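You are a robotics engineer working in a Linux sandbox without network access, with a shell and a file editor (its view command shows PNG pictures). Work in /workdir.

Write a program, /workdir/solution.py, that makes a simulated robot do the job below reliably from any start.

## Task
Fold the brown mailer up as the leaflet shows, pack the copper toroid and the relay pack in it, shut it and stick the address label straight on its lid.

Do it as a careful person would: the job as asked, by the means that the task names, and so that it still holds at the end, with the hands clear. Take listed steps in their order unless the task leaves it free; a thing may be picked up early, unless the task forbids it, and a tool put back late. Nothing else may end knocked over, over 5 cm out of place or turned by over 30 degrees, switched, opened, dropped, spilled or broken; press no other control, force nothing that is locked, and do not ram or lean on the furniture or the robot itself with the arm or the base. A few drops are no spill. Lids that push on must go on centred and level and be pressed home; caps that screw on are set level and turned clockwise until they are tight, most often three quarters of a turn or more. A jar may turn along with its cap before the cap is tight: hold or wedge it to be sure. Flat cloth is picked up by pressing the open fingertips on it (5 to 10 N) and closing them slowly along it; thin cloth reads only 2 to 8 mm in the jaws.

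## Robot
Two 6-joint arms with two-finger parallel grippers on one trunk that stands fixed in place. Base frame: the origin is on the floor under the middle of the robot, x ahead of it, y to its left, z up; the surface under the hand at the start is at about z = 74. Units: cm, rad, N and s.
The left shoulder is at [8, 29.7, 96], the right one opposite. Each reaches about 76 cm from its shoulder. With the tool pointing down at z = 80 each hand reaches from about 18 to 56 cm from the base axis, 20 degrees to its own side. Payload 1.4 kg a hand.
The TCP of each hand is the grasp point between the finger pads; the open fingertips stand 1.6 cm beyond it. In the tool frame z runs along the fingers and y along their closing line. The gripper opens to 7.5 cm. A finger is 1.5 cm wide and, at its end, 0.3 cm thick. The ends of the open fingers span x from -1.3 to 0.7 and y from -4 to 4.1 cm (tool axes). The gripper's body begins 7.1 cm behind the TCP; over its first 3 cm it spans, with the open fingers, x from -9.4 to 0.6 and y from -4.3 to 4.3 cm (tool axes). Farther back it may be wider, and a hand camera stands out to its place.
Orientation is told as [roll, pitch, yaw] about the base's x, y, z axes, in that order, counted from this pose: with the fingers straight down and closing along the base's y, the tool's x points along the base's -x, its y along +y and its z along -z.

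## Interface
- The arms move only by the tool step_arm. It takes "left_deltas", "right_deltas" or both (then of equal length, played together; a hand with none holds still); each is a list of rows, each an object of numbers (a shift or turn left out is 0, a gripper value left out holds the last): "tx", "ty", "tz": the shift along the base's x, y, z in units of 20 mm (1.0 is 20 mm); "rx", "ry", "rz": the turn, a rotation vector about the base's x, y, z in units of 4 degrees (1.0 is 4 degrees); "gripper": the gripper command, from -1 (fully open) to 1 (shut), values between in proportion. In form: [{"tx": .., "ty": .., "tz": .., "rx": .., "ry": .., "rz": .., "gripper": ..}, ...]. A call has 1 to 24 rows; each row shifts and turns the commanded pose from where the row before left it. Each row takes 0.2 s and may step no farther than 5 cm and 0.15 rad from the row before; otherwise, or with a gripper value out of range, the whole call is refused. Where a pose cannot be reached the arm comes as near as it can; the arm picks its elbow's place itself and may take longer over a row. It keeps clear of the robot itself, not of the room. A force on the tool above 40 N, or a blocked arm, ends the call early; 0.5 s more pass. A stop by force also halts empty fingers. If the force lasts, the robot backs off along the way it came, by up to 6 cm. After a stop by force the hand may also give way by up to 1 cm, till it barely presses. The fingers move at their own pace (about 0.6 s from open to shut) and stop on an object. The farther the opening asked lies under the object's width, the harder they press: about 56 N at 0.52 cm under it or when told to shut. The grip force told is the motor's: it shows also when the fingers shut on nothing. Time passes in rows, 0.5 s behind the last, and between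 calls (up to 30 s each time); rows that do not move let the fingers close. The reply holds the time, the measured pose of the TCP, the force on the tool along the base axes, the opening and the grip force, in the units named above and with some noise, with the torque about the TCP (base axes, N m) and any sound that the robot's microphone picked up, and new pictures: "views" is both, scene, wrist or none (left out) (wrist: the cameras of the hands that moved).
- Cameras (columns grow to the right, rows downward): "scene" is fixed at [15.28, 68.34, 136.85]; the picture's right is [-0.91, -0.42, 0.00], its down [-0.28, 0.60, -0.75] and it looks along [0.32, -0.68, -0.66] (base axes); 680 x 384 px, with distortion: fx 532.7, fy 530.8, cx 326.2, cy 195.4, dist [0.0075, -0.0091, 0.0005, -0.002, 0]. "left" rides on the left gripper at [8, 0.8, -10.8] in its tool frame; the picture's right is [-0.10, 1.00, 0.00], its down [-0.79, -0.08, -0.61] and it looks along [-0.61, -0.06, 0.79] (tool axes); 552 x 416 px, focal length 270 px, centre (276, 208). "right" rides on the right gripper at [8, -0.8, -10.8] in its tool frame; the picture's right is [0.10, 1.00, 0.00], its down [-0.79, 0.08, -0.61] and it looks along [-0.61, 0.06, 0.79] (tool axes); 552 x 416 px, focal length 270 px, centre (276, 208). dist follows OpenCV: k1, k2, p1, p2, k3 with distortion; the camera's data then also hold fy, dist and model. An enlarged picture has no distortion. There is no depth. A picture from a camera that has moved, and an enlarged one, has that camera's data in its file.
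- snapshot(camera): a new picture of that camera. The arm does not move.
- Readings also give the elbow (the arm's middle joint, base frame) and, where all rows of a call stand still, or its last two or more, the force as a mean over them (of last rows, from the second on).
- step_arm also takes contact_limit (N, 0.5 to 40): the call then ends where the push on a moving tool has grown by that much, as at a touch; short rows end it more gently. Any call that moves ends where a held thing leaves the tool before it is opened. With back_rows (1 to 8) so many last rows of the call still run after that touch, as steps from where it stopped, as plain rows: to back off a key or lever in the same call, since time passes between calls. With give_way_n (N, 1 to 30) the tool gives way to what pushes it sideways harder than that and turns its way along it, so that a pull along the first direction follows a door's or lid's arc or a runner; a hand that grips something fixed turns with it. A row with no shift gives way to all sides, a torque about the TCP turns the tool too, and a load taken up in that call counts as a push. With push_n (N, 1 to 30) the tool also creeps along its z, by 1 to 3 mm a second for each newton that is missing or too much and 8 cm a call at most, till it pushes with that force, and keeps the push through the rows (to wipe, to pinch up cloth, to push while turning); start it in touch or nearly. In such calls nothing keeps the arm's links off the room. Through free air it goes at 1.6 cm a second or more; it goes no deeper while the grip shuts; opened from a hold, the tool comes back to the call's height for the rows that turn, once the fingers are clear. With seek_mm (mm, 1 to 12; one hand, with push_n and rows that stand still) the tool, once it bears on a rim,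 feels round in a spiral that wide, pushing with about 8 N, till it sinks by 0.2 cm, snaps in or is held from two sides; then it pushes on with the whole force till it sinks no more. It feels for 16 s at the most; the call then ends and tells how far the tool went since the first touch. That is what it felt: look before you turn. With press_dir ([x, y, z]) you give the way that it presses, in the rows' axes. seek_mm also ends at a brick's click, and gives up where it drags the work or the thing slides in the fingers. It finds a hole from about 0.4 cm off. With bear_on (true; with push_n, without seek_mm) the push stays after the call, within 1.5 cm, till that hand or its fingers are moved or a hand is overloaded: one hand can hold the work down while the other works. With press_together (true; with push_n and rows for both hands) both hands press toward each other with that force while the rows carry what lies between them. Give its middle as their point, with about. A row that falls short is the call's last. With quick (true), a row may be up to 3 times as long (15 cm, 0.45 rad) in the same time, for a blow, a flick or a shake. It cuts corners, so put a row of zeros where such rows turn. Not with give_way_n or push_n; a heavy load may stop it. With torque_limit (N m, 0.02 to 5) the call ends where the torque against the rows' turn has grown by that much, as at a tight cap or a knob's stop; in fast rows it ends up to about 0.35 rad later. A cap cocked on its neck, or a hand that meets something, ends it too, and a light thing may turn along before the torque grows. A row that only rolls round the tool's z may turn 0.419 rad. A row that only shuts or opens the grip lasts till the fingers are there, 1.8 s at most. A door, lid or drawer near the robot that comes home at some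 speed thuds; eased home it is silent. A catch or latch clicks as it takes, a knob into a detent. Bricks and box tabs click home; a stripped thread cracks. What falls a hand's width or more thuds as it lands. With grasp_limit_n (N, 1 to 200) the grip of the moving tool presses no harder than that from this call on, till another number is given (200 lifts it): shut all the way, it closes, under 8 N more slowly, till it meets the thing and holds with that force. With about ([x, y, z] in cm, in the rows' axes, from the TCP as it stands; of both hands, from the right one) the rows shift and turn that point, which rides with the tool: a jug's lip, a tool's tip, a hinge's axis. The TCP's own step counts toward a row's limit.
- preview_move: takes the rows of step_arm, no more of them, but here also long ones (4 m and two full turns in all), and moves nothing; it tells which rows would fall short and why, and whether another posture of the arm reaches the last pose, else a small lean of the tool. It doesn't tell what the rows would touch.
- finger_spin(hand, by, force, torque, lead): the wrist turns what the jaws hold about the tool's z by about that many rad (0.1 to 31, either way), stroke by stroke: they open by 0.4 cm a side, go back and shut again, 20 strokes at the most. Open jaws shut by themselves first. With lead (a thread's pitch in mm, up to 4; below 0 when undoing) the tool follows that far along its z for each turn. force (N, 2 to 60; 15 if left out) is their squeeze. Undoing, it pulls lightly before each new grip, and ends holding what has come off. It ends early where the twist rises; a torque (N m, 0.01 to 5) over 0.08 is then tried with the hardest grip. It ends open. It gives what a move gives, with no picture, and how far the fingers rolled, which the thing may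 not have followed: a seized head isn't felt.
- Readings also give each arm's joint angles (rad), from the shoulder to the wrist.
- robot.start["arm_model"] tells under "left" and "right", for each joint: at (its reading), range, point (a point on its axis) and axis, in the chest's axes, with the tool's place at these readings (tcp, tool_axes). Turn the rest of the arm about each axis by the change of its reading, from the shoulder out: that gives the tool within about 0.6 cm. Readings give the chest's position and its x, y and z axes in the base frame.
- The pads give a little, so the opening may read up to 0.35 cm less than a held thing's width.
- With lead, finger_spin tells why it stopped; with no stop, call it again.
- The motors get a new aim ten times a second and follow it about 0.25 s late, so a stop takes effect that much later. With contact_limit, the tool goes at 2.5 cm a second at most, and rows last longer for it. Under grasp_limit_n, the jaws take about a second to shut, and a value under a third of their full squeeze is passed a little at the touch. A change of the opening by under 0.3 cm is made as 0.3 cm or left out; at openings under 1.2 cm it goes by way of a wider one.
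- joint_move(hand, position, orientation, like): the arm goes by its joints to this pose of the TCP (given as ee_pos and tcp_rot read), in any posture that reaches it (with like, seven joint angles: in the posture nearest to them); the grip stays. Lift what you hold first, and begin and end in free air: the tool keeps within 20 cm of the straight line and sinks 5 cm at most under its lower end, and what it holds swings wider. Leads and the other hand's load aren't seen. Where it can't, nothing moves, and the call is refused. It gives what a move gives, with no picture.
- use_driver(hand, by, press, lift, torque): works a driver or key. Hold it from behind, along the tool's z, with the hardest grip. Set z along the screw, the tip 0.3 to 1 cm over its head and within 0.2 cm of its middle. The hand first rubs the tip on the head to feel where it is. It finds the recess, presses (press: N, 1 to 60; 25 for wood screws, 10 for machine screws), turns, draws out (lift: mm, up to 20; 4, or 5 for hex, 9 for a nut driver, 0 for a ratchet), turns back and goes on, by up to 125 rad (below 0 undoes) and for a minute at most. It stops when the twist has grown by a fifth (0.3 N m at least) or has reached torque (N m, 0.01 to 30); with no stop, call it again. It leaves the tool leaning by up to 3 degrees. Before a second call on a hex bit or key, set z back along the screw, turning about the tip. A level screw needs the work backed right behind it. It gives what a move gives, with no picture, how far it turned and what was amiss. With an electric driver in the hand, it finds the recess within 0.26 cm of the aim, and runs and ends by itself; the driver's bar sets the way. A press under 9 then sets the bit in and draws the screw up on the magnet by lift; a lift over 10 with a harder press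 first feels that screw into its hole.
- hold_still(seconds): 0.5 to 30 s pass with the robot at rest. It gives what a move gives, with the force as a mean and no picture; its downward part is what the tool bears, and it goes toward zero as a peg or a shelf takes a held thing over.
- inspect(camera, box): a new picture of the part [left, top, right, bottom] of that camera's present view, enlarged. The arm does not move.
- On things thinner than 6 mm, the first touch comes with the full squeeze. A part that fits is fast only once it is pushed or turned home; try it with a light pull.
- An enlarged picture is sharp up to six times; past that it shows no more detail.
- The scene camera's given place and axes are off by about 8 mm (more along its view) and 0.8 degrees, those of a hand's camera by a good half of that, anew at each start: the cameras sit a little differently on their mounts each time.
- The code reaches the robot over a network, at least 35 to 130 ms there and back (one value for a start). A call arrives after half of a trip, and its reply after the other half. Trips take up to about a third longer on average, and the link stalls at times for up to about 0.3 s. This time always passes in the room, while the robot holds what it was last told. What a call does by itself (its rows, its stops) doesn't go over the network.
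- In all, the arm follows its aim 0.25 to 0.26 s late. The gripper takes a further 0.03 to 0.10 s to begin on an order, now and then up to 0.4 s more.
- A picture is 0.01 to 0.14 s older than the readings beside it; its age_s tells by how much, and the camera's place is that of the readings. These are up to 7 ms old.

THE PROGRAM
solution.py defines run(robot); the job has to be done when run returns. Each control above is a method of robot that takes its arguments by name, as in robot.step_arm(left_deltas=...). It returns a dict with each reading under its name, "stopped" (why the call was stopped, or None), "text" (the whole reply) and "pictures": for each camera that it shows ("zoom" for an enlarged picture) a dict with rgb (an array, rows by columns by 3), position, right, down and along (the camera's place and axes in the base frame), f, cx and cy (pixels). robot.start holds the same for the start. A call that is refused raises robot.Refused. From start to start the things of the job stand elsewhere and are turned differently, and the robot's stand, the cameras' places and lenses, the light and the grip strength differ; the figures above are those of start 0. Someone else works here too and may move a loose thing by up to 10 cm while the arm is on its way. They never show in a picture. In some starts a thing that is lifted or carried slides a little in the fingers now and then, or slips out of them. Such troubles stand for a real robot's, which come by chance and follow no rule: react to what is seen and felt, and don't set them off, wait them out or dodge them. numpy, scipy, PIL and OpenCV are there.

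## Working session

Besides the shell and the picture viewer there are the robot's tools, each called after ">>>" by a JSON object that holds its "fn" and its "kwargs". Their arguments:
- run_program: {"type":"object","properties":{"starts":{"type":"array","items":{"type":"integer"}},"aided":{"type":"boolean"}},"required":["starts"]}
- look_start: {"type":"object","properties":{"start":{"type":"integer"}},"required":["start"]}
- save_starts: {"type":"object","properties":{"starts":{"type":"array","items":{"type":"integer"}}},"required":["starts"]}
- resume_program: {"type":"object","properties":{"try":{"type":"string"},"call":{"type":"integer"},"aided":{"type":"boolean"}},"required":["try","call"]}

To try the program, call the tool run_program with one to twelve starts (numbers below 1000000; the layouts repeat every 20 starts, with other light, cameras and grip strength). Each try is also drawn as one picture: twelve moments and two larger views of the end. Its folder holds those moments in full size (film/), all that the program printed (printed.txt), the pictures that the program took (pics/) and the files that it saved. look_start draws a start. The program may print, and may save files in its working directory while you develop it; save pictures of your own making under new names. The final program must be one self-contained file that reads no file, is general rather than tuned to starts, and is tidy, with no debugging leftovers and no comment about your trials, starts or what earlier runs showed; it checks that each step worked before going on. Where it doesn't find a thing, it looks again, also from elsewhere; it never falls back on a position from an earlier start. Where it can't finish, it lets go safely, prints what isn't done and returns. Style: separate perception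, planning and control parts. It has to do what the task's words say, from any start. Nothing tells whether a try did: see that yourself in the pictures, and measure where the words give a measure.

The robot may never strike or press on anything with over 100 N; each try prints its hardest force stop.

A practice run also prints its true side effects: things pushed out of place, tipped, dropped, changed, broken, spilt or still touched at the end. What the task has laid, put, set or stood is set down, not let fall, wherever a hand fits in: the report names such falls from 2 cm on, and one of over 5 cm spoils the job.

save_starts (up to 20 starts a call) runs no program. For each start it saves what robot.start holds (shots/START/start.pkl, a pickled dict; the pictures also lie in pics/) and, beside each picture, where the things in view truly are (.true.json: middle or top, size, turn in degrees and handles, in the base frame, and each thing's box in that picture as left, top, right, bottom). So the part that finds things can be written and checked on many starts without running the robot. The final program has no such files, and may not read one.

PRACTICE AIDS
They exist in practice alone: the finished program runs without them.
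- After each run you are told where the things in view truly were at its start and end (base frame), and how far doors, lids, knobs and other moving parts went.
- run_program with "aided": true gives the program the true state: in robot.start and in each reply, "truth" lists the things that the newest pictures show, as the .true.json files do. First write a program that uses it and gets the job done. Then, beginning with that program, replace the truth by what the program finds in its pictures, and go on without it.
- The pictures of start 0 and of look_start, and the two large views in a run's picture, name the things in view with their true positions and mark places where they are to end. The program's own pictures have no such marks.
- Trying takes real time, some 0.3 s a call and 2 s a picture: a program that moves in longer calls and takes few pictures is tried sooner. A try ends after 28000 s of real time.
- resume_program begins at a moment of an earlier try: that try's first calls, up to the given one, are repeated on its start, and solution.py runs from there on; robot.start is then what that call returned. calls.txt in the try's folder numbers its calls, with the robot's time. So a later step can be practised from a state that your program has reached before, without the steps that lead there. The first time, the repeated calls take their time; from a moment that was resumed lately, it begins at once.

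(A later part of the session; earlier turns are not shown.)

```bash
cd /workdir; cat src/32_routes.py src/35_strokes.py
```

```text
def rest_pose(hand, height=94.0):
    """A place for a hand that has nothing to do."""
    side = -SIDES[hand]
    return pose((36, 30 * side, height), aimed(Z - 0.2 * X, -X + 0.3 * side * Y))


def sweep(room, start, end, stride, turn):
    """Tool poses of both hands on the way between two sets of joint angles, in steps of a given size."""
    poses = lambda share: {hand: room.kinematics[hand].chain(start[hand] + share * (end[hand] - start[hand]))[0]
                           for hand in HANDS}
    coarse = [poses(share) for share in np.linspace(0, 1, 5)]
    steps = np.array([gap(a[hand], b[hand]) for a, b in zip(coarse, coarse[1:]) for hand in HANDS]) / [stride, turn]
    count = max(1, math.ceil(4 * steps.max()))
    return [poses((i + 1) / count) for i in range(count)]


def lifted(room, hand, tool, height):
    """Joint angles with the fingertips at least so high, as nearly over the given pose as the arm can."""
    rise = max(0.0, height - apply(tool, [0, 0, TIP])[2])
    inward = unit((room.kinematics[hand].points[0] - tool[:3, 3]) * [1, 1, 0])
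    tilts = [turn_about(tool[:3, 3], np.cross(Z, inward) * rad(tilt)) @ tool for tilt in (0, 10, 20, 30, 40)]
    postures = room.postures(hand, [raised(option, rise) for option in tilts])
    return postures.q[np.argmax(postures.margin > rad(4))]


def plan_route(room, now, targets, widths, card):
    """Joint angles for both hands from their present poses to the targets, clear of everything."""
    goals = {**now, **targets}
    start, end = ({hand: room.postures(hand, tools[hand]).q for hand in HANDS} for tools in (now, goals))
    rests = {hand: room.postures(hand, rest_pose(hand)).q for hand in HANDS}
    top = max([card[:, 2].max()] + [TABLE_Z + 2]) + 2.5

    def candidates():
        yield [start, end]
        for height in (top, top + 4, top + 9):
            up, over = ({hand: lifted(room, hand, tools[hand], height) if hand in targets else start[hand]
                         for hand in HANDS} for tools in (now, goals))
            yield [start, up, end]
            yield [start, over, end]
            yield [start, up, over, end]
            for hand in targets if len(targets) == 2 else ():
                yield [start, up, {**up, hand: over[hand]}, over, end]
            yield [start, up, {**up, **{hand: rests[hand] for hand in targets}}, over, end]

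    def leeways(tools):
        postures = {hand: room.postures(hand, [stage[hand] for stage in tools], widths[hand]) for hand in HANDS}
        apart = clearance(postures["left"].centres, postures["right"].centres, postures["left"].radii)
        return np.array([room.leeway(hand, postures[hand], card) for hand in targets] + [apart - 0.5])

    needed = np.minimum(leeways([now, goals]).min(1) - 0.15, 1.5)
    best = (-np.inf, None)
    for route in candidates():
        tools = [stage for a, b in zip(route, route[1:]) for stage in sweep(room, a, b, 2.0, 0.15)]
        spare = (leeways(tools).min(1) - needed).min()
        if spare >= 0:
            return route
        best = max(best, (spare, route), key=lambda pair: pair[0])
    if best[0] < -1.0:
        raise Trouble("no clear way for the hands")
    return best[1]


def standing_card(frame, states, without=()):
    """Points of the panels that stand clear of the table, for each of these sets of hinge angles."""
    points = np.vstack([mailer_points(angles, [name for name in PANEL_NAMES if name not in without]) for angles in states])
    return apply(frame, points[points[:, 2] > 0.6])


def choose_hold(room, hand, frame, holds, stroke, states):
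    """The first of these holds that leaves room for the other hand's stroke and for the panels it moves, or None."""
    postures = room.postures(hand, frame @ np.array([[hold.tool, hold.approach] for hold in holds]), holds[0].width)
    fit = room.leeway(hand, postures, standing_card(frame, states, holds[0].touched)).min(1) > 0.6
    worker = room.commanded(OTHER[hand], [step.within(frame) for step in stroke])
    for index in np.flatnonzero(fit):
        if clearance(postures.centres[index, :, None], worker.centres, worker.radii).min() > ARM_GAP:
            pushing = room.commanded(hand, [Step(holds[index].tool, force=holds[index].force).within(frame)])
            if room.body_leeway(hand, pushing).min() > 0.4 and clearance(pushing.centres, worker.centres, worker.radii).min() > ARM_GAP:
                return holds[index]
    return None
# ---------------------------------------------------------------- planning: strokes, in the mailer's frame

OPEN = 7.5
CREASE_MOMENT = 0.7  # N cm, for each cm of crease
PRESS = 20.0  # N: with which a hand holds the blank down
FACE_SLOPE = rad(8)  # of the fingers' outer faces


class Step:
    """One row's aim for one hand: the tool's pose, the opening, and a force to push with at a point of the tool."""

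    def __init__(self, target, width=None, force=None, at=(0, 0, TIP)):
        self.target, self.width, self.force, self.at = target, width, force, at

    def within(self, frame):
        return Step(frame @ self.target, self.width, None if self.force is None else frame[:3, :3] @ self.force, self.at)


def raised(tool, height):
    return pose(height * Z) @ tool


class Edge:
    """A spot on the outer edge of a panel that lies on the table, and the arc on which it rises."""

    def __init__(self, name, spot):
        _, point, self.axis, _ = PANELS[name]
        self.name, self.out = name, np.cross(Z, self.axis)
        self.moment = CREASE_MOMENT * np.ptp(PANELS[name][3] @ self.axis)
        self.length = (vec(*spot, 0) - point) @ self.out
        self.hinge = vec(*spot, CARD / 2) - self.length * self.out

    def direction(self, angle):
        return self.out * math.cos(angle) + Z * math.sin(angle)


class Pinch:
    """Raises a flat panel with one hand: one open finger stands on its parent, the other is shut on its edge,
    and the hand rolls over the standing finger."""

    PRESS = 23.0

    def __init__(self, edge, hand, side, slant, roll):
        self.edge, self.hand, self.roll = edge, hand, rad(roll)
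        upright = aimed(Z + side * math.tan(rad(slant)), side)
        outer, self.middle = np.sign(upright[:, 1] @ edge.out) * Y, vec(0.45 * np.sign(slant), 0, TIP)
        self.catching, self.standing = self.middle + 3.73 * outer, self.middle - 3.8 * outer
        self.axes = rot(-edge.axis * (CARD + 0.03) / OPEN) @ upright
        self.stroke = [Step(raised(self.start(0), 2.5))] + self.rolling(self.start(0), np.linspace(0, self.roll, 3), self.PRESS)

    def start(self, angle, tilt=0.0):
        """The tool's pose with both fingertips down, for a panel that stands at this angle."""
        spot = self.edge.hinge * [1, 1, 0] + self.edge.out * (self.edge.length * math.cos(angle) + 0.3)
        level = placed(self.axes, spot, self.catching)
        return turn_about(apply(level, self.middle), self.edge.axis * tilt) @ level

    def rolling(self, start, rolls, press):
        return [Step(turn_about(apply(start, self.standing), self.edge.axis * roll) @ start, 0, -Z * press, self.standing)
                for roll in rolls]

    def fits(self, room, frame, card):
        return room.allows(self.hand, [step.within(frame) for step in self.stroke], card)


class Press:
    """Holds the mailer down with the shut fingertips."""

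    def __init__(self, axes, point, force=PRESS, width=0.0, touched=()):
        lowest = tip_corner(axes, -Z) * [1, abs(axes[2, 1]) > 0.05, 1]
        self.tool, self.force, self.width, self.touched = placed(axes, point, lowest), -Z * force, width, touched
        self.approach = raised(self.tool, 2)

    def taking(self):
        return [Step(raised(self.tool, 1))] + touch_down(self.tool, -self.force[2])

    def leaving(self):
        return [Step(self.tool, force=-Z * press) for press in (5, 0)] + [Step(raised(self.tool, z)) for z in (0.5, 1.5, 3)]


def presses(hand, points, frame):
    """Ways for one hand to press on one of these points, the more upright ones first."""
    side = frame[:3, :3].T @ Y * -SIDES[hand]
    near = frame[:3, :3].T @ -X
    leans = [(15, 15), (25, 0), (25, 25), (5, 30), (25, -15), (38, 0), (35, 25), (15, 40), (38, -20), (48, 0), (45, 30),
             (54, 0), (54, 25)]
    axes = [aimed(Z + side * math.tan(rad(out)) + near * math.tan(rad(back)),
                  near * math.cos(rad(turn)) + side * math.sin(rad(turn))) for out, back in leans for turn in (45, 0, 90)]
    return [Press(a, vec(*point, CARD)) for point in points for a in axes]


class Grip:
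    """Holds the mailer by the faces of a panel."""

    width = 5.0

    def __init__(self, tool, touched, first, force=5, reach_in=5.0):
        """`first` is the pose in which the panel is taken."""
        self.tool, self.touched, self.first, self.force, self.reach_in = tool, touched, first, -Z * force, reach_in
        self.approach = self.first @ pose(-reach_in * Z)

    def taking(self):
        return ([Step(blend(self.approach, self.first, share)) for share in (0.2, 0.5, 0.76, 1, 1)]
                + [Step(self.first, 0)] * 4 + self.setting())

    def setting(self):
        return [Step(blend(self.first, self.tool, share), force=self.force) for share in np.linspace(0.2, 1, 5)]

    def leaving(self):
        return [Step(self.tool, self.width)] * 3 + [Step(self.tool @ pose(-Z * self.reach_in * k)) for k in (0.2, 0.6, 1)]


class FrontGrip(Grip):
    """Holds the mailer by its front wall, and sets that wall upright."""

    def __init__(self, hand, angles, along, slant):
        side = SIDES[hand] * X
        self.flat = placed(aimed(-Y + side * math.tan(rad(slant)), side), vec(0, -HALF_WIDTH - 2.8, CARD / 2) + along * side, (0, 0, TIP))
        self.start = angles["front"]
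        super().__init__(self.at(rad(89)), ("front",), self.at(self.start))

    def setting(self):
        return []

    def at(self, wall, tilt=0.0):
        """The tool's pose with the wall at an angle and the mailer tilted about its back edge."""
        return turn_about(HALF_WIDTH * Y, -tilt * X) @ panel_poses({"front": wall})["front"] @ self.flat


def front_grips(hand, angles):
    return [FrontGrip(hand, angles, along, slant) for slant in (28, 38) for along in (4.4, 3.2)]


def ridge_presses(hand):
    """Light holds with the fingers' slanted edges, or their flat, across the front part of a finished side wall."""
    side = SIDES[hand] * X
    touched = [hand + part for part in (" outer", " top", " inner", " front ear", " back ear", " wing")] + ["front", "lid"]
    forks = [Press(rot(Z * rad(turn) * side[0]) @ aimed(Z + side * math.tan(rad(42)), -side), 8.25 * side + vec(0, -2.3, HEIGHT + 0.17), 8, 2.7, touched)
             for turn in (0, 10, 20)]
    return forks + [Press(aimed(Z + side * math.tan(rad(lean)), -Y), 8.2 * side + vec(0, -2.3, HEIGHT + 0.17), 6, 0, touched) for lean in (70, 76)]


class Fold:
    """Folds a raised panel right over with the flat of the shut fingers while the other hand holds the blank."""

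    DEPTH = 1.4

    def __init__(self, edge, hand, side, slant, lean, anchors):
        """The fingers slant to one side, and lean outward, by so many degrees."""
        self.edge, self.hand, self.anchors, self.hold = edge, hand, anchors, None
        self.axes = aimed(Z + edge.out * math.tan(rad(lean)) + side * math.tan(rad(slant)), side)
        self.face = rad(90 - lean) + FACE_SLOPE
        self.corner = tip_corner(self.axes, -edge.out - Z)
        self.stroke = [Step(self.tool(a, self.DEPTH, beyond)) for a, beyond in zip(rad([25, 65, 110, 178]), (1, 0, 0, 0))]

    def tool(self, angle, depth=0.0, beyond=0.0):
        """The tool's pose with the panel's edge lying on the finger, `depth` above its tip."""
        edge = self.edge
        tip = (edge.hinge + edge.length * edge.direction(angle) - depth * edge.direction(max(angle, self.face))
               - CARD / 2 * edge.direction(angle + math.pi / 2))
        return placed(self.axes, tip + beyond * edge.out, self.corner)

    def fits(self, room, frame, card):
        """Whether both hands have room with the mailer in this frame; chooses the holding hand's pose."""
        if not room.allows(self.hand, [step.within(frame) for step in self.stroke], card):
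            return False
        holder, name = OTHER[self.hand], self.edge.name
        swept = [{name: angle} for angle in rad([45, 70, 90, 110, 135, 160])]
        self.hold = choose_hold(room, holder, frame, presses(holder, self.anchors, frame), self.stroke, swept)
        return self.hold is not None


class Drag:
    """Slides the blank with both hands' shut fingertips pressed on it."""

    PRESS = 9.0

    def __init__(self, spots, start, goal):
        self.spots, self.start, self.goal, self.holds = spots, start, goal, {}

    def tool(self, hand, hold, share):
        """A hand's pose in the base frame, some share of the way."""
        spot = vec(*self.spots[hand], CARD)
        return pose(apply(blend(self.start, self.goal, share), spot) - apply(self.start, spot)) @ hold

    def fits(self, room, card):
        """Whether both hands have room all the way, with these points of the mailer standing; chooses their poses."""
        shares, centres = (0, 0.5, 1), {}
        for hand in HANDS:
            holds = self.start @ np.array([hold.tool for hold in presses(hand, [self.spots[hand]], self.start)])
            fit = np.all([room.leeway(hand, room.postures(hand, self.tool(hand, holds, share)),
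                                      apply(blend(self.start, self.goal, share), card)) > 0.8 for share in shares], 0)
            for hold in holds[fit]:
                pushing = room.commanded(hand, [Step(self.tool(hand, hold, share), force=-Z * self.PRESS) for share in shares])
                if room.body_leeway(hand, pushing).min() > 1.5:
                    self.holds[hand], centres[hand] = hold, pushing.centres
                    break
            else:
                return False
        return clearance(centres["left"], centres["right"], pushing.radii).min() > ARM_GAP + 1


class Carry:
    """Slides the mailer by a grip on its front wall."""

    def __init__(self, hand, grip, start, goal):
        self.hand, self.grip, self.start, self.goal = hand, grip, start, goal

    def fits(self, room, angles):
        for share in (0, 0.5, 1):
            frame = blend(self.start, self.goal, share)
            stroke = [Step(frame @ tool, self.grip.width) for tool in (self.grip.approach, self.grip.first)]
            if not room.allows(self.hand, stroke, standing_card(frame, [angles], self.grip.touched)):
                return False
        return True


def drags(start, goal, angles):
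    """The ways to slide the blank from one place to another."""
    pairs = [((-u, v), (u, v)) for u, v in ((11, 0), (11, 3), (7, 8), (10.5, 7), (6, 14), (10, 14.5), (17, 0))]
    pairs += [((0, a), (0, b)) for a, b in ((-3, 14), (-8, 8))]
    return [Drag(dict(zip(hands, pair)), start, goal) for pair in pairs if all(lies_flat(spot, angles) for spot in pair)
            for hands in (HANDS, HANDS[::-1])]


def pinches(name):
    """The ways to raise a flat panel, the preferred ones first."""
    if name in ("tuck", "front"):
        return [Pinch(Edge(name, (3.5 * s, 24.02 if name == "tuck" else -10.2)), hand, s * X, slant, roll)
                for roll in (33, 26) for slant in (0, 8, 15) for hand, s in SIDES.items()]
    if name == "back":
        return [Pinch(Edge(name, (9.9 * s, 9.87)), hand, s * X, slant, roll)
                for roll in (33, 26) for slant in (0, 8, 15) for hand, s in SIDES.items()]


def folds(name):
    """The ways to fold a raised panel over, the preferred ones first."""
    if name == "tuck":
        return [Fold(Edge(name, (3.2 * s, 24.02)), hand, s * X, slant, lean, [(-4 * s, 12.8), (-5.5 * s, 12.8)])
                for lean in (0, -8, -18) for slant in (12, 22, 30) for hand, s in SIDES.items()]
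    if name == "front":
        return [Fold(Edge(name, (5.5 * s, -10.2)), hand, s * X, slant, lean, [(-2 * s, 2.6), (-4 * s, 2.6)])
                for lean in (0, -10) for slant in (12, 22, 30) for hand, s in SIDES.items()]
    hand = name.split()[0]
    s = SIDES[hand]
    return [Fold(Edge(name, (12.44 * s, 15.2)), hand, -Y, slant, 5, [(-2 * s, 12), (-5 * s, 11.5)]) for slant in (12, 22, 32)]


def touch_down(tool, press, at=(0, 0, TIP)):
    """Steps that bring the fingertips down on a spot and press."""
    return [Step(raised(tool, z)) for z in (0.5, 0.15)] + [Step(tool, force=-Z * press * k, at=at) for k in (0.3, 0.65, 1, 1)]
```

```bash
cd /workdir; cat src/36_pushes.py src/40_control.py
```

```text
def _finger_surface():
    """Points over the finger on the tool's +y side, with the jaws shut."""
    points = []
    for back in np.r_[np.arange(0, 3, 0.25), np.arange(3, 7.3, 0.5)]:
        low, high, thickness = finger_section(back)
        points += [(x, y, TIP - back) for x in np.linspace(low, high, 3 + int(2 * (high - low))) for y in (0, thickness)]
    return np.array(points)


FINGER_SURFACE = _finger_surface()


def leaning(side, back, camera):
    """Tool axes with the wrist so many degrees toward the mailer's right and toward its front."""
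    return aimed(Z + X * math.tan(rad(side)) - Y * math.tan(rad(back)), camera)


class Stage:
    """A moment of a push: hinge angles (degrees), the fingertip's spot on the panel, the tool's axes, the force,
    how far the finger stays off the panel, and the opening."""

    def __init__(self, angles, spot, axes, force=0.0, off=0.0, width=0.0):
        self.angles, self.spot, self.axes, self.force, self.off, self.width = angles, vec(*spot), axes, force, off, width

    def toward(self, other, share):
        mix = lambda a, b: a + (b - a) * share
        return Stage({name: mix(angle, other.angles[name]) for name, angle in self.angles.items()},
                     mix(self.spot, other.spot), blend(pose(rotation=self.axes), pose(rotation=other.axes), share)[:3, :3],
                     mix(self.force, other.force), mix(self.off, other.off), mix(self.width, other.width))


class Push:
    """Turns panels by pushing on the outside of one of them with a finger, while the other hand holds the mailer."""

    def __init__(self, hand, panel, angles, stages, returns, holds, finger=0, touched=(), reach_in=4.5):
        """`returns` are the stages on the way back; `finger` picks one of the open fingers by its side of the tool;
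        `touched` are further panels that the fingers may touch; `holds` gives the other hand's choices for a frame."""
        self.hand, self.panel, self.rest, self.stages, self.returns = hand, panel, angles, stages, returns
        self.holds, self.finger, self.touched, self.hold, self.reach_in = holds, finger, [panel, *touched], None, reach_in

    def tip(self, stage):
        return vec(0, self.finger * stage.width / 2, TIP)

    def angles(self, stage):
        return {**self.rest, **{name: rad(angle) for name, angle in stage.angles.items()}}

    def normal(self, stage):
        return panel_poses(self.angles(stage))[self.panel][:3, 2]

    def step(self, stage, more=0.0):
        """The step at which the finger lies against the panel, by its tip or by its face."""
        panel = panel_poses(self.angles(stage))[self.panel]
        tool = placed(stage.axes, apply(panel, vec(*stage.spot, 0)), self.tip(stage))
        sides = [self.finger] if stage.width else (-1, 1)
        surface = np.vstack([(FINGER_SURFACE + Y * stage.width / 2) * [1, side, 1] for side in sides])
        local = apply(inv(panel) @ tool, surface)
        through = np.where(inside_polygon(PANELS[self.panel][3], local), local[:, 2], -np.inf)
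        first = np.argmax(through)
        return Step(pose(-panel[:3, 2] * (through[first] + stage.off)) @ tool, stage.width,
                    panel[:3, 2] * (stage.force + more), surface[first])

    def between(self, a, b, stride=0.9):
        """The stages after a up to b, one for each row."""
        stages = (a, a.toward(b, 0.5), b)
        tools = [self.step(stage).target for stage in stages]
        tips = [apply(tool, self.tip(stage)) for tool, stage in zip(tools, stages)]
        count = math.ceil(max(np.linalg.norm(np.diff(tips, axis=0), axis=1).sum() / stride, gap(tools[0], tools[2])[1] / 0.07, 1))
        return [a.toward(b, (i + 1) / count) for i in range(count)]

    def drawn_back(self, stage, share=1.0):
        return self.step(stage).target @ pose(-Z * self.reach_in * share)

    def fits(self, room, frame, _):
        """Whether both hands have room with the mailer in this frame; chooses the holding hand's pose."""
        stages = self.stages[:1] + [a.toward(b, share) for a, b in zip(self.stages, self.stages[1:]) for share in (0.5, 1)]
        stroke = [self.step(stage) for stage in stages]
        ends = [Step(self.drawn_back(stage), stage.width) for stage in (self.stages[0], self.returns[-1])]
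        if not room.allows(self.hand, [step.within(frame) for step in stroke + ends], None):
            return False
        states = [self.angles(stage) for stage in stages]
        others = [name for name in PANEL_NAMES if name not in self.touched]
        for state, step in zip(states, stroke):
            postures = room.postures(self.hand, frame @ step.target, step.width)
            if (card_gap(postures, standing_card(frame, [state], self.touched), slice(None)) < 0.2
                    or card_gap(postures, standing_card(frame, [state], others), slice(FINGER_BALLS, None)) < 0.3):
                return False
        self.hold = choose_hold(room, OTHER[self.hand], frame, self.holds(frame), stroke + ends, states)
        return self.hold is not None


class Swing(Push):
    """Turns a panel that is gripped by its faces; the stages give the tool's axes in the flat blank."""

    def step(self, stage, more=0.0):
        panel = panel_poses(self.angles(stage))[self.panel]
        return Step(panel @ placed(stage.axes, vec(*stage.spot, CARD / 2), (0, 0, TIP)), stage.width)


def pressing(hand, points):
    return lambda frame: presses(hand, points, frame)


def among(holds):
    return lambda _: holds


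def card_gap(postures, card, balls):
    """Least distance from some of a hand's balls to these points of card."""
    return (cKDTree(card).query(postures.centres[balls])[0] - postures.radii[balls]).min() if len(card) else np.inf


def back_wall_pushes(angles, start, end, hands=HANDS):
    """The ways to lift the back wall over by the side edge of the tuck."""
    for lean, back in ((48, 20), (48, 35), (48, 45)):
        for hand in hands:
            s = SIDES[hand]
            stage = lambda wall, force, off=0.0: Stage(
                {"back": wall, "lid": 9 * force, "tuck": 2 * force}, (5.6 * s, 21),
                leaning(s * lean, np.interp(wall, [20, 80], [back, 0]), -Y), force, off)
            stages = [stage(start, 0, 0 if start < 20 else 1.5)]
            stages += [stage(wall, 0.9) for wall in np.linspace(start + 12, end, math.ceil((end - start) / 30))]
            anchors = [(-7 * s, -2), (-7.8 * s, -3)] if start < 20 else [(-u * s, -2.5) for u in (12, 13.5, 16.5)]
            yield Push(hand, "tuck", angles, stages, [stage(0.56 * end, 0, 0.8)], pressing(OTHER[hand], anchors))


def wall_creases(angles):
    """The ways to press the raised back wall as far over as it goes, so that it will stay upright."""
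    for lean, back, u in ((52, -14, 0), (58, -14, 0), (52, -20, 2)):
        for hand, s in SIDES.items():
            stage = lambda wall, force, off=0.0: Stage({"back": wall, "lid": 3 * force}, (u * s, 13.2),
                                                       leaning(s * lean, np.interp(wall, [75, 105, 145], [back, 0, 8]), -Y), force, off)
            stages = [stage(deg(angles["back"]), 0, 1.5), stage(105, 0.6), stage(130, 1.2), stage(143, 3.5)]
            yield Push(hand, "lid", angles, stages, [stage(110, 0), stage(84, 0, 1)],
                       pressing(OTHER[hand], [(-u * s, -2.5) for u in (12, 13.5, 16.5)]), touched=["tuck"])


def ear_pushes(name, angles, end=150):
    """The ways to sweep an ear round until it nearly lies on its wall."""
    hand, wall = name.split()[:2]
    s, start = SIDES[hand], deg(angles[name])
    if wall == "front":
        spot, ways = (11.9 * s, -6.7), [(42, (12, 10, 5, 0), (0,) * 4), (42, (8, 5, 0, 0), (15, 15, 10, 0)), (38, (3, 0, 0, -5), (0,) * 4)]
    else:
        spot, ways = (11.9 * s, 6.6), [(50, (0, 22, 34, 30), (100, 100, 95, 20)), (46, (0, 15, 26, 24), (90, 90, 60, 5))]
    for side, *courses in ways:
        def stage(ear, force, off=0.0):
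            back, turn = (np.interp(ear, [10, 45, 90, 135], course) for course in courses)
            return Stage({name: ear, wall: 78 + 6 * force * math.cos(rad(ear))}, spot,
                         leaning(s * side, back, s * heading(rad(-s * turn))), force, off)
        stages = [stage(start, 0, 1.2)] + [stage(ear, np.interp(ear, [30, 90], [2.2, 1.6]))
                                           for ear in np.linspace(start + 25, end, math.ceil((end - start) / 32))]
        yield Push(hand, name, angles, stages, [stage(115, 0), stage(0.55 * end, 0, 0.7)],
                   pressing(OTHER[hand], [(-u * s, -0.5) for u in (0, 2, 4, 6)]))


def roll_pushes(side, angles):
    """The ways to raise a side wall and curl its strip over the ears, ending with a finger on either side of it."""
    s = SIDES[side]
    names = [side + part for part in (" outer", " top", " inner")]
    for back in (31, 36, 25):
        def stage(wall, top, inner, reach, lean, force, width=0.0):
            return Stage(dict(zip(names, (wall, top, inner))), (s * (15.11 + reach), np.interp(wall, [15, 70], [-2.2, 0])),
                         leaning(s * lean, np.interp(wall, [20, 90], [5, back]), -Y), force, 0, width)
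        stages = [stage(5, 4, 3, 4.4, 52, 0), stage(15, 12, 6, 4.2, 48, 0.7), stage(40, 22, 10, 3.6, 32, 0.7),
                  stage(65, 22, 10, 3.6, 15, 0.7), stage(88, 24, 10, 3.6, 5, 0.8), stage(92, 48, 12, 3.6, 0, 1.6, 3.0),
                  stage(91, 76, 12, 3.8, 0, 1.6, 5.8), stage(90, 96, 20, 4.0, 0, 1.6, 5.2),
                  stage(90, 96, 48, 4.2, 0, 1.6, 3.8), stage(90, 90, 70, 4.2, 0, 1.6, 2.4)]
        yield Push(side, names[2], {**angles, "front": rad(89)}, stages, stages[-1:], among(front_grips(OTHER[side], angles)), s,
                   names[:2] + [side + " front ear", side + " back ear"])


def across(side, slant):
    """Tool axes for gripping a panel by its faces, with the wrist toward the blank's back and so far to one side."""
    return aimed(Y * math.cos(rad(slant)) + SIDES[side] * X * math.sin(rad(slant)), SIDES[side] * X - Y)


def tuck_grips(hand, angles, then):
    """Holds on the flat tuck's side edge, which take the lid from some hinge angles to others."""
    flats = [placed(across(hand, slant), vec(5.6 * SIDES[hand], 20.8, CARD / 2), (0, 0, TIP)) for slant in (79, 85)]
    return [Grip(panel_poses(then)["tuck"] @ flat, ("tuck",), panel_poses(angles)["tuck"] @ flat, 1, 3.4) for flat in flats]


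def leaned(angles, lean):
    """The hinge angles once the lid has been taken to a slope in degrees, with the back wall giving its share."""
    wall = angles["back"] + 0.35 * (rad(lean) - slope(angles, "lid"))
    return {**angles, "back": wall, "lid": rad(lean) - wall}


def swing(hand, name, angles, spot, axes, course, holds):
    """Grips a panel and takes it through a course of slopes for the lid and angles for itself; the last is its rest."""
    def stage(state, width=0):
        lid = leaned(angles, state[0])
        return Stage({"back": deg(lid["back"]), "lid": deg(lid["lid"]), name: state[1]}, spot, axes, 0, 0, width)
    return Swing(hand, name, angles, [stage(course[0], 5.5)] + [stage(state) for state in course[:-1]],
                 [stage(course[-1]), stage(course[-1], 2.5)], among(holds), touched=["lid", "tuck", hand + " wing"])


def wing_swings(side, angles):
    """The ways to crease a wing while the other hand holds the lid upright."""
    name = side + " wing"
    for end in (149, 144, 138):
        course = [(88, angle) for angle in (deg(angles[name]), 75, end, 92)]
        for slant in (35, 32):
            yield swing(side, name, angles, (11.7 * SIDES[side], 15.3), across(side, slant), course,
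                        tuck_grips(OTHER[side], angles, leaned(angles, 88)))


def tuck_swings(angles):
    """The ways to crease the tuck while the lid stands open."""
    now = deg(slope(angles, "lid"))
    for end, lean in ((108, 72), (108, 64), (108, 57), (100, 57), (92, 57)):
        course = [(now, deg(angles["tuck"])), ((now + lean) / 2, 50), (lean, end), (now, 0.6 * end)]
        for slant in (78, 70):
            for hand, s in SIDES.items():
                yield swing(hand, "tuck", angles, (4.8 * s, 21.2), across(hand, slant), course,
                            front_grips(OTHER[hand], angles) + ridge_presses(OTHER[hand]))


def lid_pushes(angles, end=40):
    """The ways to set the back wall upright and bend the lid forward until the wings are between the side walls."""
    for lean, back in ((52, -12), (58, -12), (58, -4)):
        for hand, s in SIDES.items():
            stage = lambda wall, lid, force, off=0.0: Stage({"back": wall, "lid": lid}, (-s, 16.8),
                                                            leaning(s * lean, np.interp(wall + lid, [65, 100], [back, 0]), -Y), force, off)
            stages = [stage(deg(angles["back"]), deg(angles["lid"]), 0, 1.5), stage(78, 6, 1.8), stage(90, 12, 2.2), stage(92, 26, 2), stage(92, end, 1.6)]
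            yield Push(hand, "lid", angles, stages, [stage(86, 0.5 * end, 0, 0.8)], among(ridge_presses(OTHER[hand])), touched=["tuck"])


def shut_pushes(angles):
    """The ways to lead the tuck in behind the front wall with one finger, ending with the other on the lid."""
    start = [deg(angles[name]) for name in ("back", "lid", "tuck")]
    for lean in (22, 32, 12):
        for hand, s in SIDES.items():
            axes = leaning(s * lean, 11, s * X)
            stage = lambda state, force, off=0.0: Stage(dict(zip(("back", "lid", "tuck"), state)), (2 * s, 22.2), axes, force, off, 5.2)
            stages = [stage(start, 0, 1.5), stage((86, max(start[1], 42), 85), 2), stage((86, 57, 104), 2.5), stage((86, 68, 106), 2.5)]
            yield Push(hand, "tuck", angles, stages, stages[-1:], among(ridge_presses(OTHER[hand])), int(np.sign(-axes[1, 1])), ["lid", "front"])
# ---------------------------------------------------------------- control

JOINT_SLACK = rad([0.06, 0.07, 0.08, 0.15, 0.15, 0.4])
JOINT_FRICTION = rad([0.4, 1.2, 1.0, 0.75, 0.8, 0.8])  # how far each joint trails its command
JOINT_DELAY = vec(0, 0, 0, 0.9, 0.9, 0.8)  # rows by which the wrist follows later than the arm


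class Arm:
    """One arm: turns true tool poses into commands, with its errors and friction allowed for."""

    def __init__(self, start, hand, belief):
        self.hand, self.belief = hand, belief
        self.kinematics = Kinematics(start, hand)
        self.drive, self.trim, self.lead, self.q = np.zeros(6), np.zeros(6), np.zeros(6), None
        self.friction = np.array([JOINT_FRICTION, JOINT_FRICTION])
        self.width = OPEN
        self.read(start)
        self.command = self.reading
        self.aim = self.sent = self.q
        self.nominal_mount = self.mount = inv(self.reading) @ Picture(start["pictures"][hand], hand).read

    def read(self, reply):
        self.reading, self.q_before = read_pose(reply, self.hand), self.q
        self.q = self.kinematics.solve(self.reading, self.kinematics.angles(reply))[0]
        self.opening = reply[self.hand + "_grip_width"]

    def forget_command(self):
        self.command, self.aim = self.reading, self.q

    def basis(self, q):
        return error_basis(self.kinematics, q, self.drive)

    def true_pose(self, q):
        return twisted(self.kinematics.chain(q)[0], self.belief.arm_error(self.hand, self.basis(q)))

    @property
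    def tool(self):
        return self.true_pose(self.q)

    @property
    def goal(self):
        return self.true_pose(self.aim)

    @property
    def miss(self):
        """How far the fingertips are from their aim."""
        tips = [[0, s * self.width / 2, TIP] for s in (-1, 1)]
        read, aimed = (apply(self.kinematics.chain(q)[0], tips) for q in (self.q, self.aim))
        return np.linalg.norm(read - aimed, axis=1).max()

    def joints_for(self, target, seed):
        """Joint readings at which the tool is truly at the target, and the miss in cm."""
        q = seed
        for _ in range(2):
            error = self.belief.arm_error(self.hand, self.basis(q))
            q, miss = self.kinematics.solve(twisted(target, -error), q)
        return q, miss

    def learn_friction(self):
        """After a move in free air: takes each joint's lag as its friction in that direction."""
        lag = (self.sent - self.q) * np.sign(self.drive)
        moved = (np.abs(self.drive) > 0.99) & (np.abs(self.q - self.q_before) > rad(0.15))
        side, joint = (self.drive > 0).astype(int)[moved], np.flatnonzero(moved)
        self.friction[side, joint] = np.clip(lag[moved], 0.2 * JOINT_FRICTION[moved], 2 * JOINT_FRICTION[moved])

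    def correct(self):
        """Sets the leads so that the next row takes out what is left of the last move's error."""
        error = self.aim - self.q
        off = np.abs(error) > JOINT_SLACK
        onward = off & (error * self.drive > 0)
        self.trim = np.where(onward, np.clip(self.trim + 0.9 * error, -JOINT_FRICTION * 1.5, JOINT_FRICTION * 1.5),
                             np.where(off, 0, self.trim))
        self.drive = np.where(off, np.sign(error), self.drive)

    def rows(self, path):
        """The commands for a list of steps, and one more in which the wrist comes to rest."""
        angles = [self.aim]
        for step in path:
            q, miss = self.joints_for(step.target, angles[-1])
            if miss > 0.3:
                raise Trouble(f"out of the {self.hand} arm's reach")
            angles.append(q)
        moves = np.diff(angles + angles[-1:] * 2, axis=0)
        ahead = JOINT_DELAY * (moves[:-1] + moves[1:]) / 2
        ahead[0] += JOINT_DELAY * moves[0] / 2
        rows = []
        for step, q, extra in zip(path + path[-1:], angles[1:] + angles[-1:], ahead):
            self.width = self.width if step.width is None else step.width
            rows.append(self.row(q, step.force, step.at, extra))
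        return rows

    def row(self, q, force=None, at=None, ahead=0.0):
        """The next command on the way to these joint angles, while pushing with a force."""
        lead = np.zeros(6) if force is None else self.kinematics.lead(q, force, at)
        drive = np.clip(self.drive + (q - self.aim + 0.2 * (lead - self.lead)) / rad(0.05), -1, 1)
        self.trim = np.where(drive * self.drive > 0, self.trim, 0) * np.exp(-np.abs(q - self.aim) / rad(15))
        self.drive, self.aim, self.lead = drive, q, lead
        q = q + 0.8 * drive * np.where(drive > 0, self.friction[1], self.friction[0]) + self.trim + lead + ahead
        self.sent = q
        target = self.kinematics.chain(np.clip(q, *(self.kinematics.limits + [0.004, -0.004]).T))[0]
        distance, angle = gap(self.command, target)
        target = blend(self.command, target, min(1.0, 4.9 / max(distance, 1e-9), 0.148 / max(angle, 1e-9)))
        shift = (target[:3, 3] - self.command[:3, 3]) / 2
        turn = deg(rotvec(target[:3, :3] @ self.command[:3, :3].T)) / 4
        self.command = target
        row = dict(zip(("tx", "ty", "tz", "rx", "ry", "rz"), map(float, np.r_[shift, turn])))
        row["gripper"] = float(np.clip(1 - 2 * self.width / OPEN, -1, 1))
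        return row


class Rig:
    """The robot: both arms and the cameras."""

    def __init__(self, robot):
        self.robot, self.belief = robot, Belief()
        self.arms = {hand: Arm(robot.start, hand, self.belief) for hand in HANDS}
        self.room = Room({hand: arm.kinematics for hand, arm in self.arms.items()}, self.belief)
        self.reply, self.clicks = robot.start, 0

    def send(self, rows, **options):
        """One call; returns the number of rows that were played."""
        self.reply = self.robot.step_arm(**{hand + "_deltas": r for hand, r in rows.items()}, **options)
        for arm in self.arms.values():
            arm.read(self.reply)
        self.clicks += "click" in str(self.reply.get("heard"))
        if "out of reach" in self.reply["text"]:
            raise Trouble("a move fell short")
        stop = self.reply["stopped"]
        if not stop:
            return len(next(iter(rows.values())))
        print("stopped:", stop)
        for hand in rows:
            self.arms[hand].forget_command()
        if "left the tool" not in stop:
            raise Trouble("a hand was stopped")
        row = re.search(r"row (\d+)", stop)
        return int(row[1]) if row else 1

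    def play(self, paths, **options):
        """Plays lists of steps, one for each hand, together."""
        first, count = 0, max(map(len, paths.values()))
        while first < count:
            part = range(first, min(first + 23, count))
            played = self.send({hand: self.arms[hand].rows([path[min(i, len(path) - 1)] for i in part])
                                for hand, path in paths.items()}, **options)
            first += min(played, len(part)) if not self.reply["stopped"] else max(1, min(played, len(part)) - 1)

    def line(self, start, end, speed=2.5, **step):
        distance, angle = gap(start, end)
        count = max(1, math.ceil(max(distance / speed, angle / min(0.1, speed * 0.06))))
        return [Step(blend(start, end, (i + 1) / count), **step) for i in range(count)]

    def go(self, speed=2.5, width=None, force=None, rest=0, **targets):
        """Straight moves of one or both hands."""
        self.play({hand: self.line(self.arms[hand].goal, target, speed, width=width, force=force)
                   + [Step(target, width, force)] * rest for hand, target in targets.items()})

    def follow(self, route, widths):
        """Moves through a list of joint angles for each hand, at the greatest allowed pace."""
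        paths = {hand: [] for hand in HANDS}
        for start, end in zip(route, route[1:]):
            for stage in sweep(self.room, start, end, 3.5, 0.11):
                for hand in HANDS:
                    paths[hand].append(Step(stage[hand], widths.get(hand)))
        moved = [hand for hand in HANDS if hand in widths or any(np.any(way[hand] != route[0][hand]) for way in route)]
        self.play({hand: paths[hand] for hand in moved})

    def travel(self, widths=None, **targets):
        """Takes one or both hands through free air to these poses."""
        card = apply(self.belief.box, mailer_points(self.belief.angles))
        jaws = {hand: (widths or {}).get(hand, arm.width) for hand, arm in self.arms.items()}
        route = plan_route(self.room, {hand: arm.goal for hand, arm in self.arms.items()}, targets, jaws, card)
        self.follow(route, widths or {})

    def settle(self, *hands, within=0.08, tries=4):
        """In free air: corrects the hands until their fingertips are where they were sent."""
        for attempt in range(tries):
            arms = [self.arms[hand] for hand in hands if self.arms[hand].miss > within]
            if not arms:
                break
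            for arm in arms:
                if attempt:
                    arm.correct()
                else:
                    arm.learn_friction()
                    arm.trim = np.zeros(6)
            self.send({arm.hand: [arm.row(arm.aim) for _ in range(2)] for arm in arms})

    def wrap_picture(self, data, source):
        picture = Picture(data, source)
        if source != "scene":
            arm = self.arms[source]
            picture.tool, picture.basis, picture.mount = arm.reading, arm.basis(arm.q), arm.mount
        self.belief.place_camera(picture)
        return picture

    def picture(self, source, box=None):
        if box is None:
            return self.wrap_picture(self.robot.snapshot(camera=source)["pictures"][source], source)
        reply = self.robot.inspect(camera=source, box=[int(v) for v in box])
        return self.wrap_picture(reply["pictures"]["zoom"], source)
```

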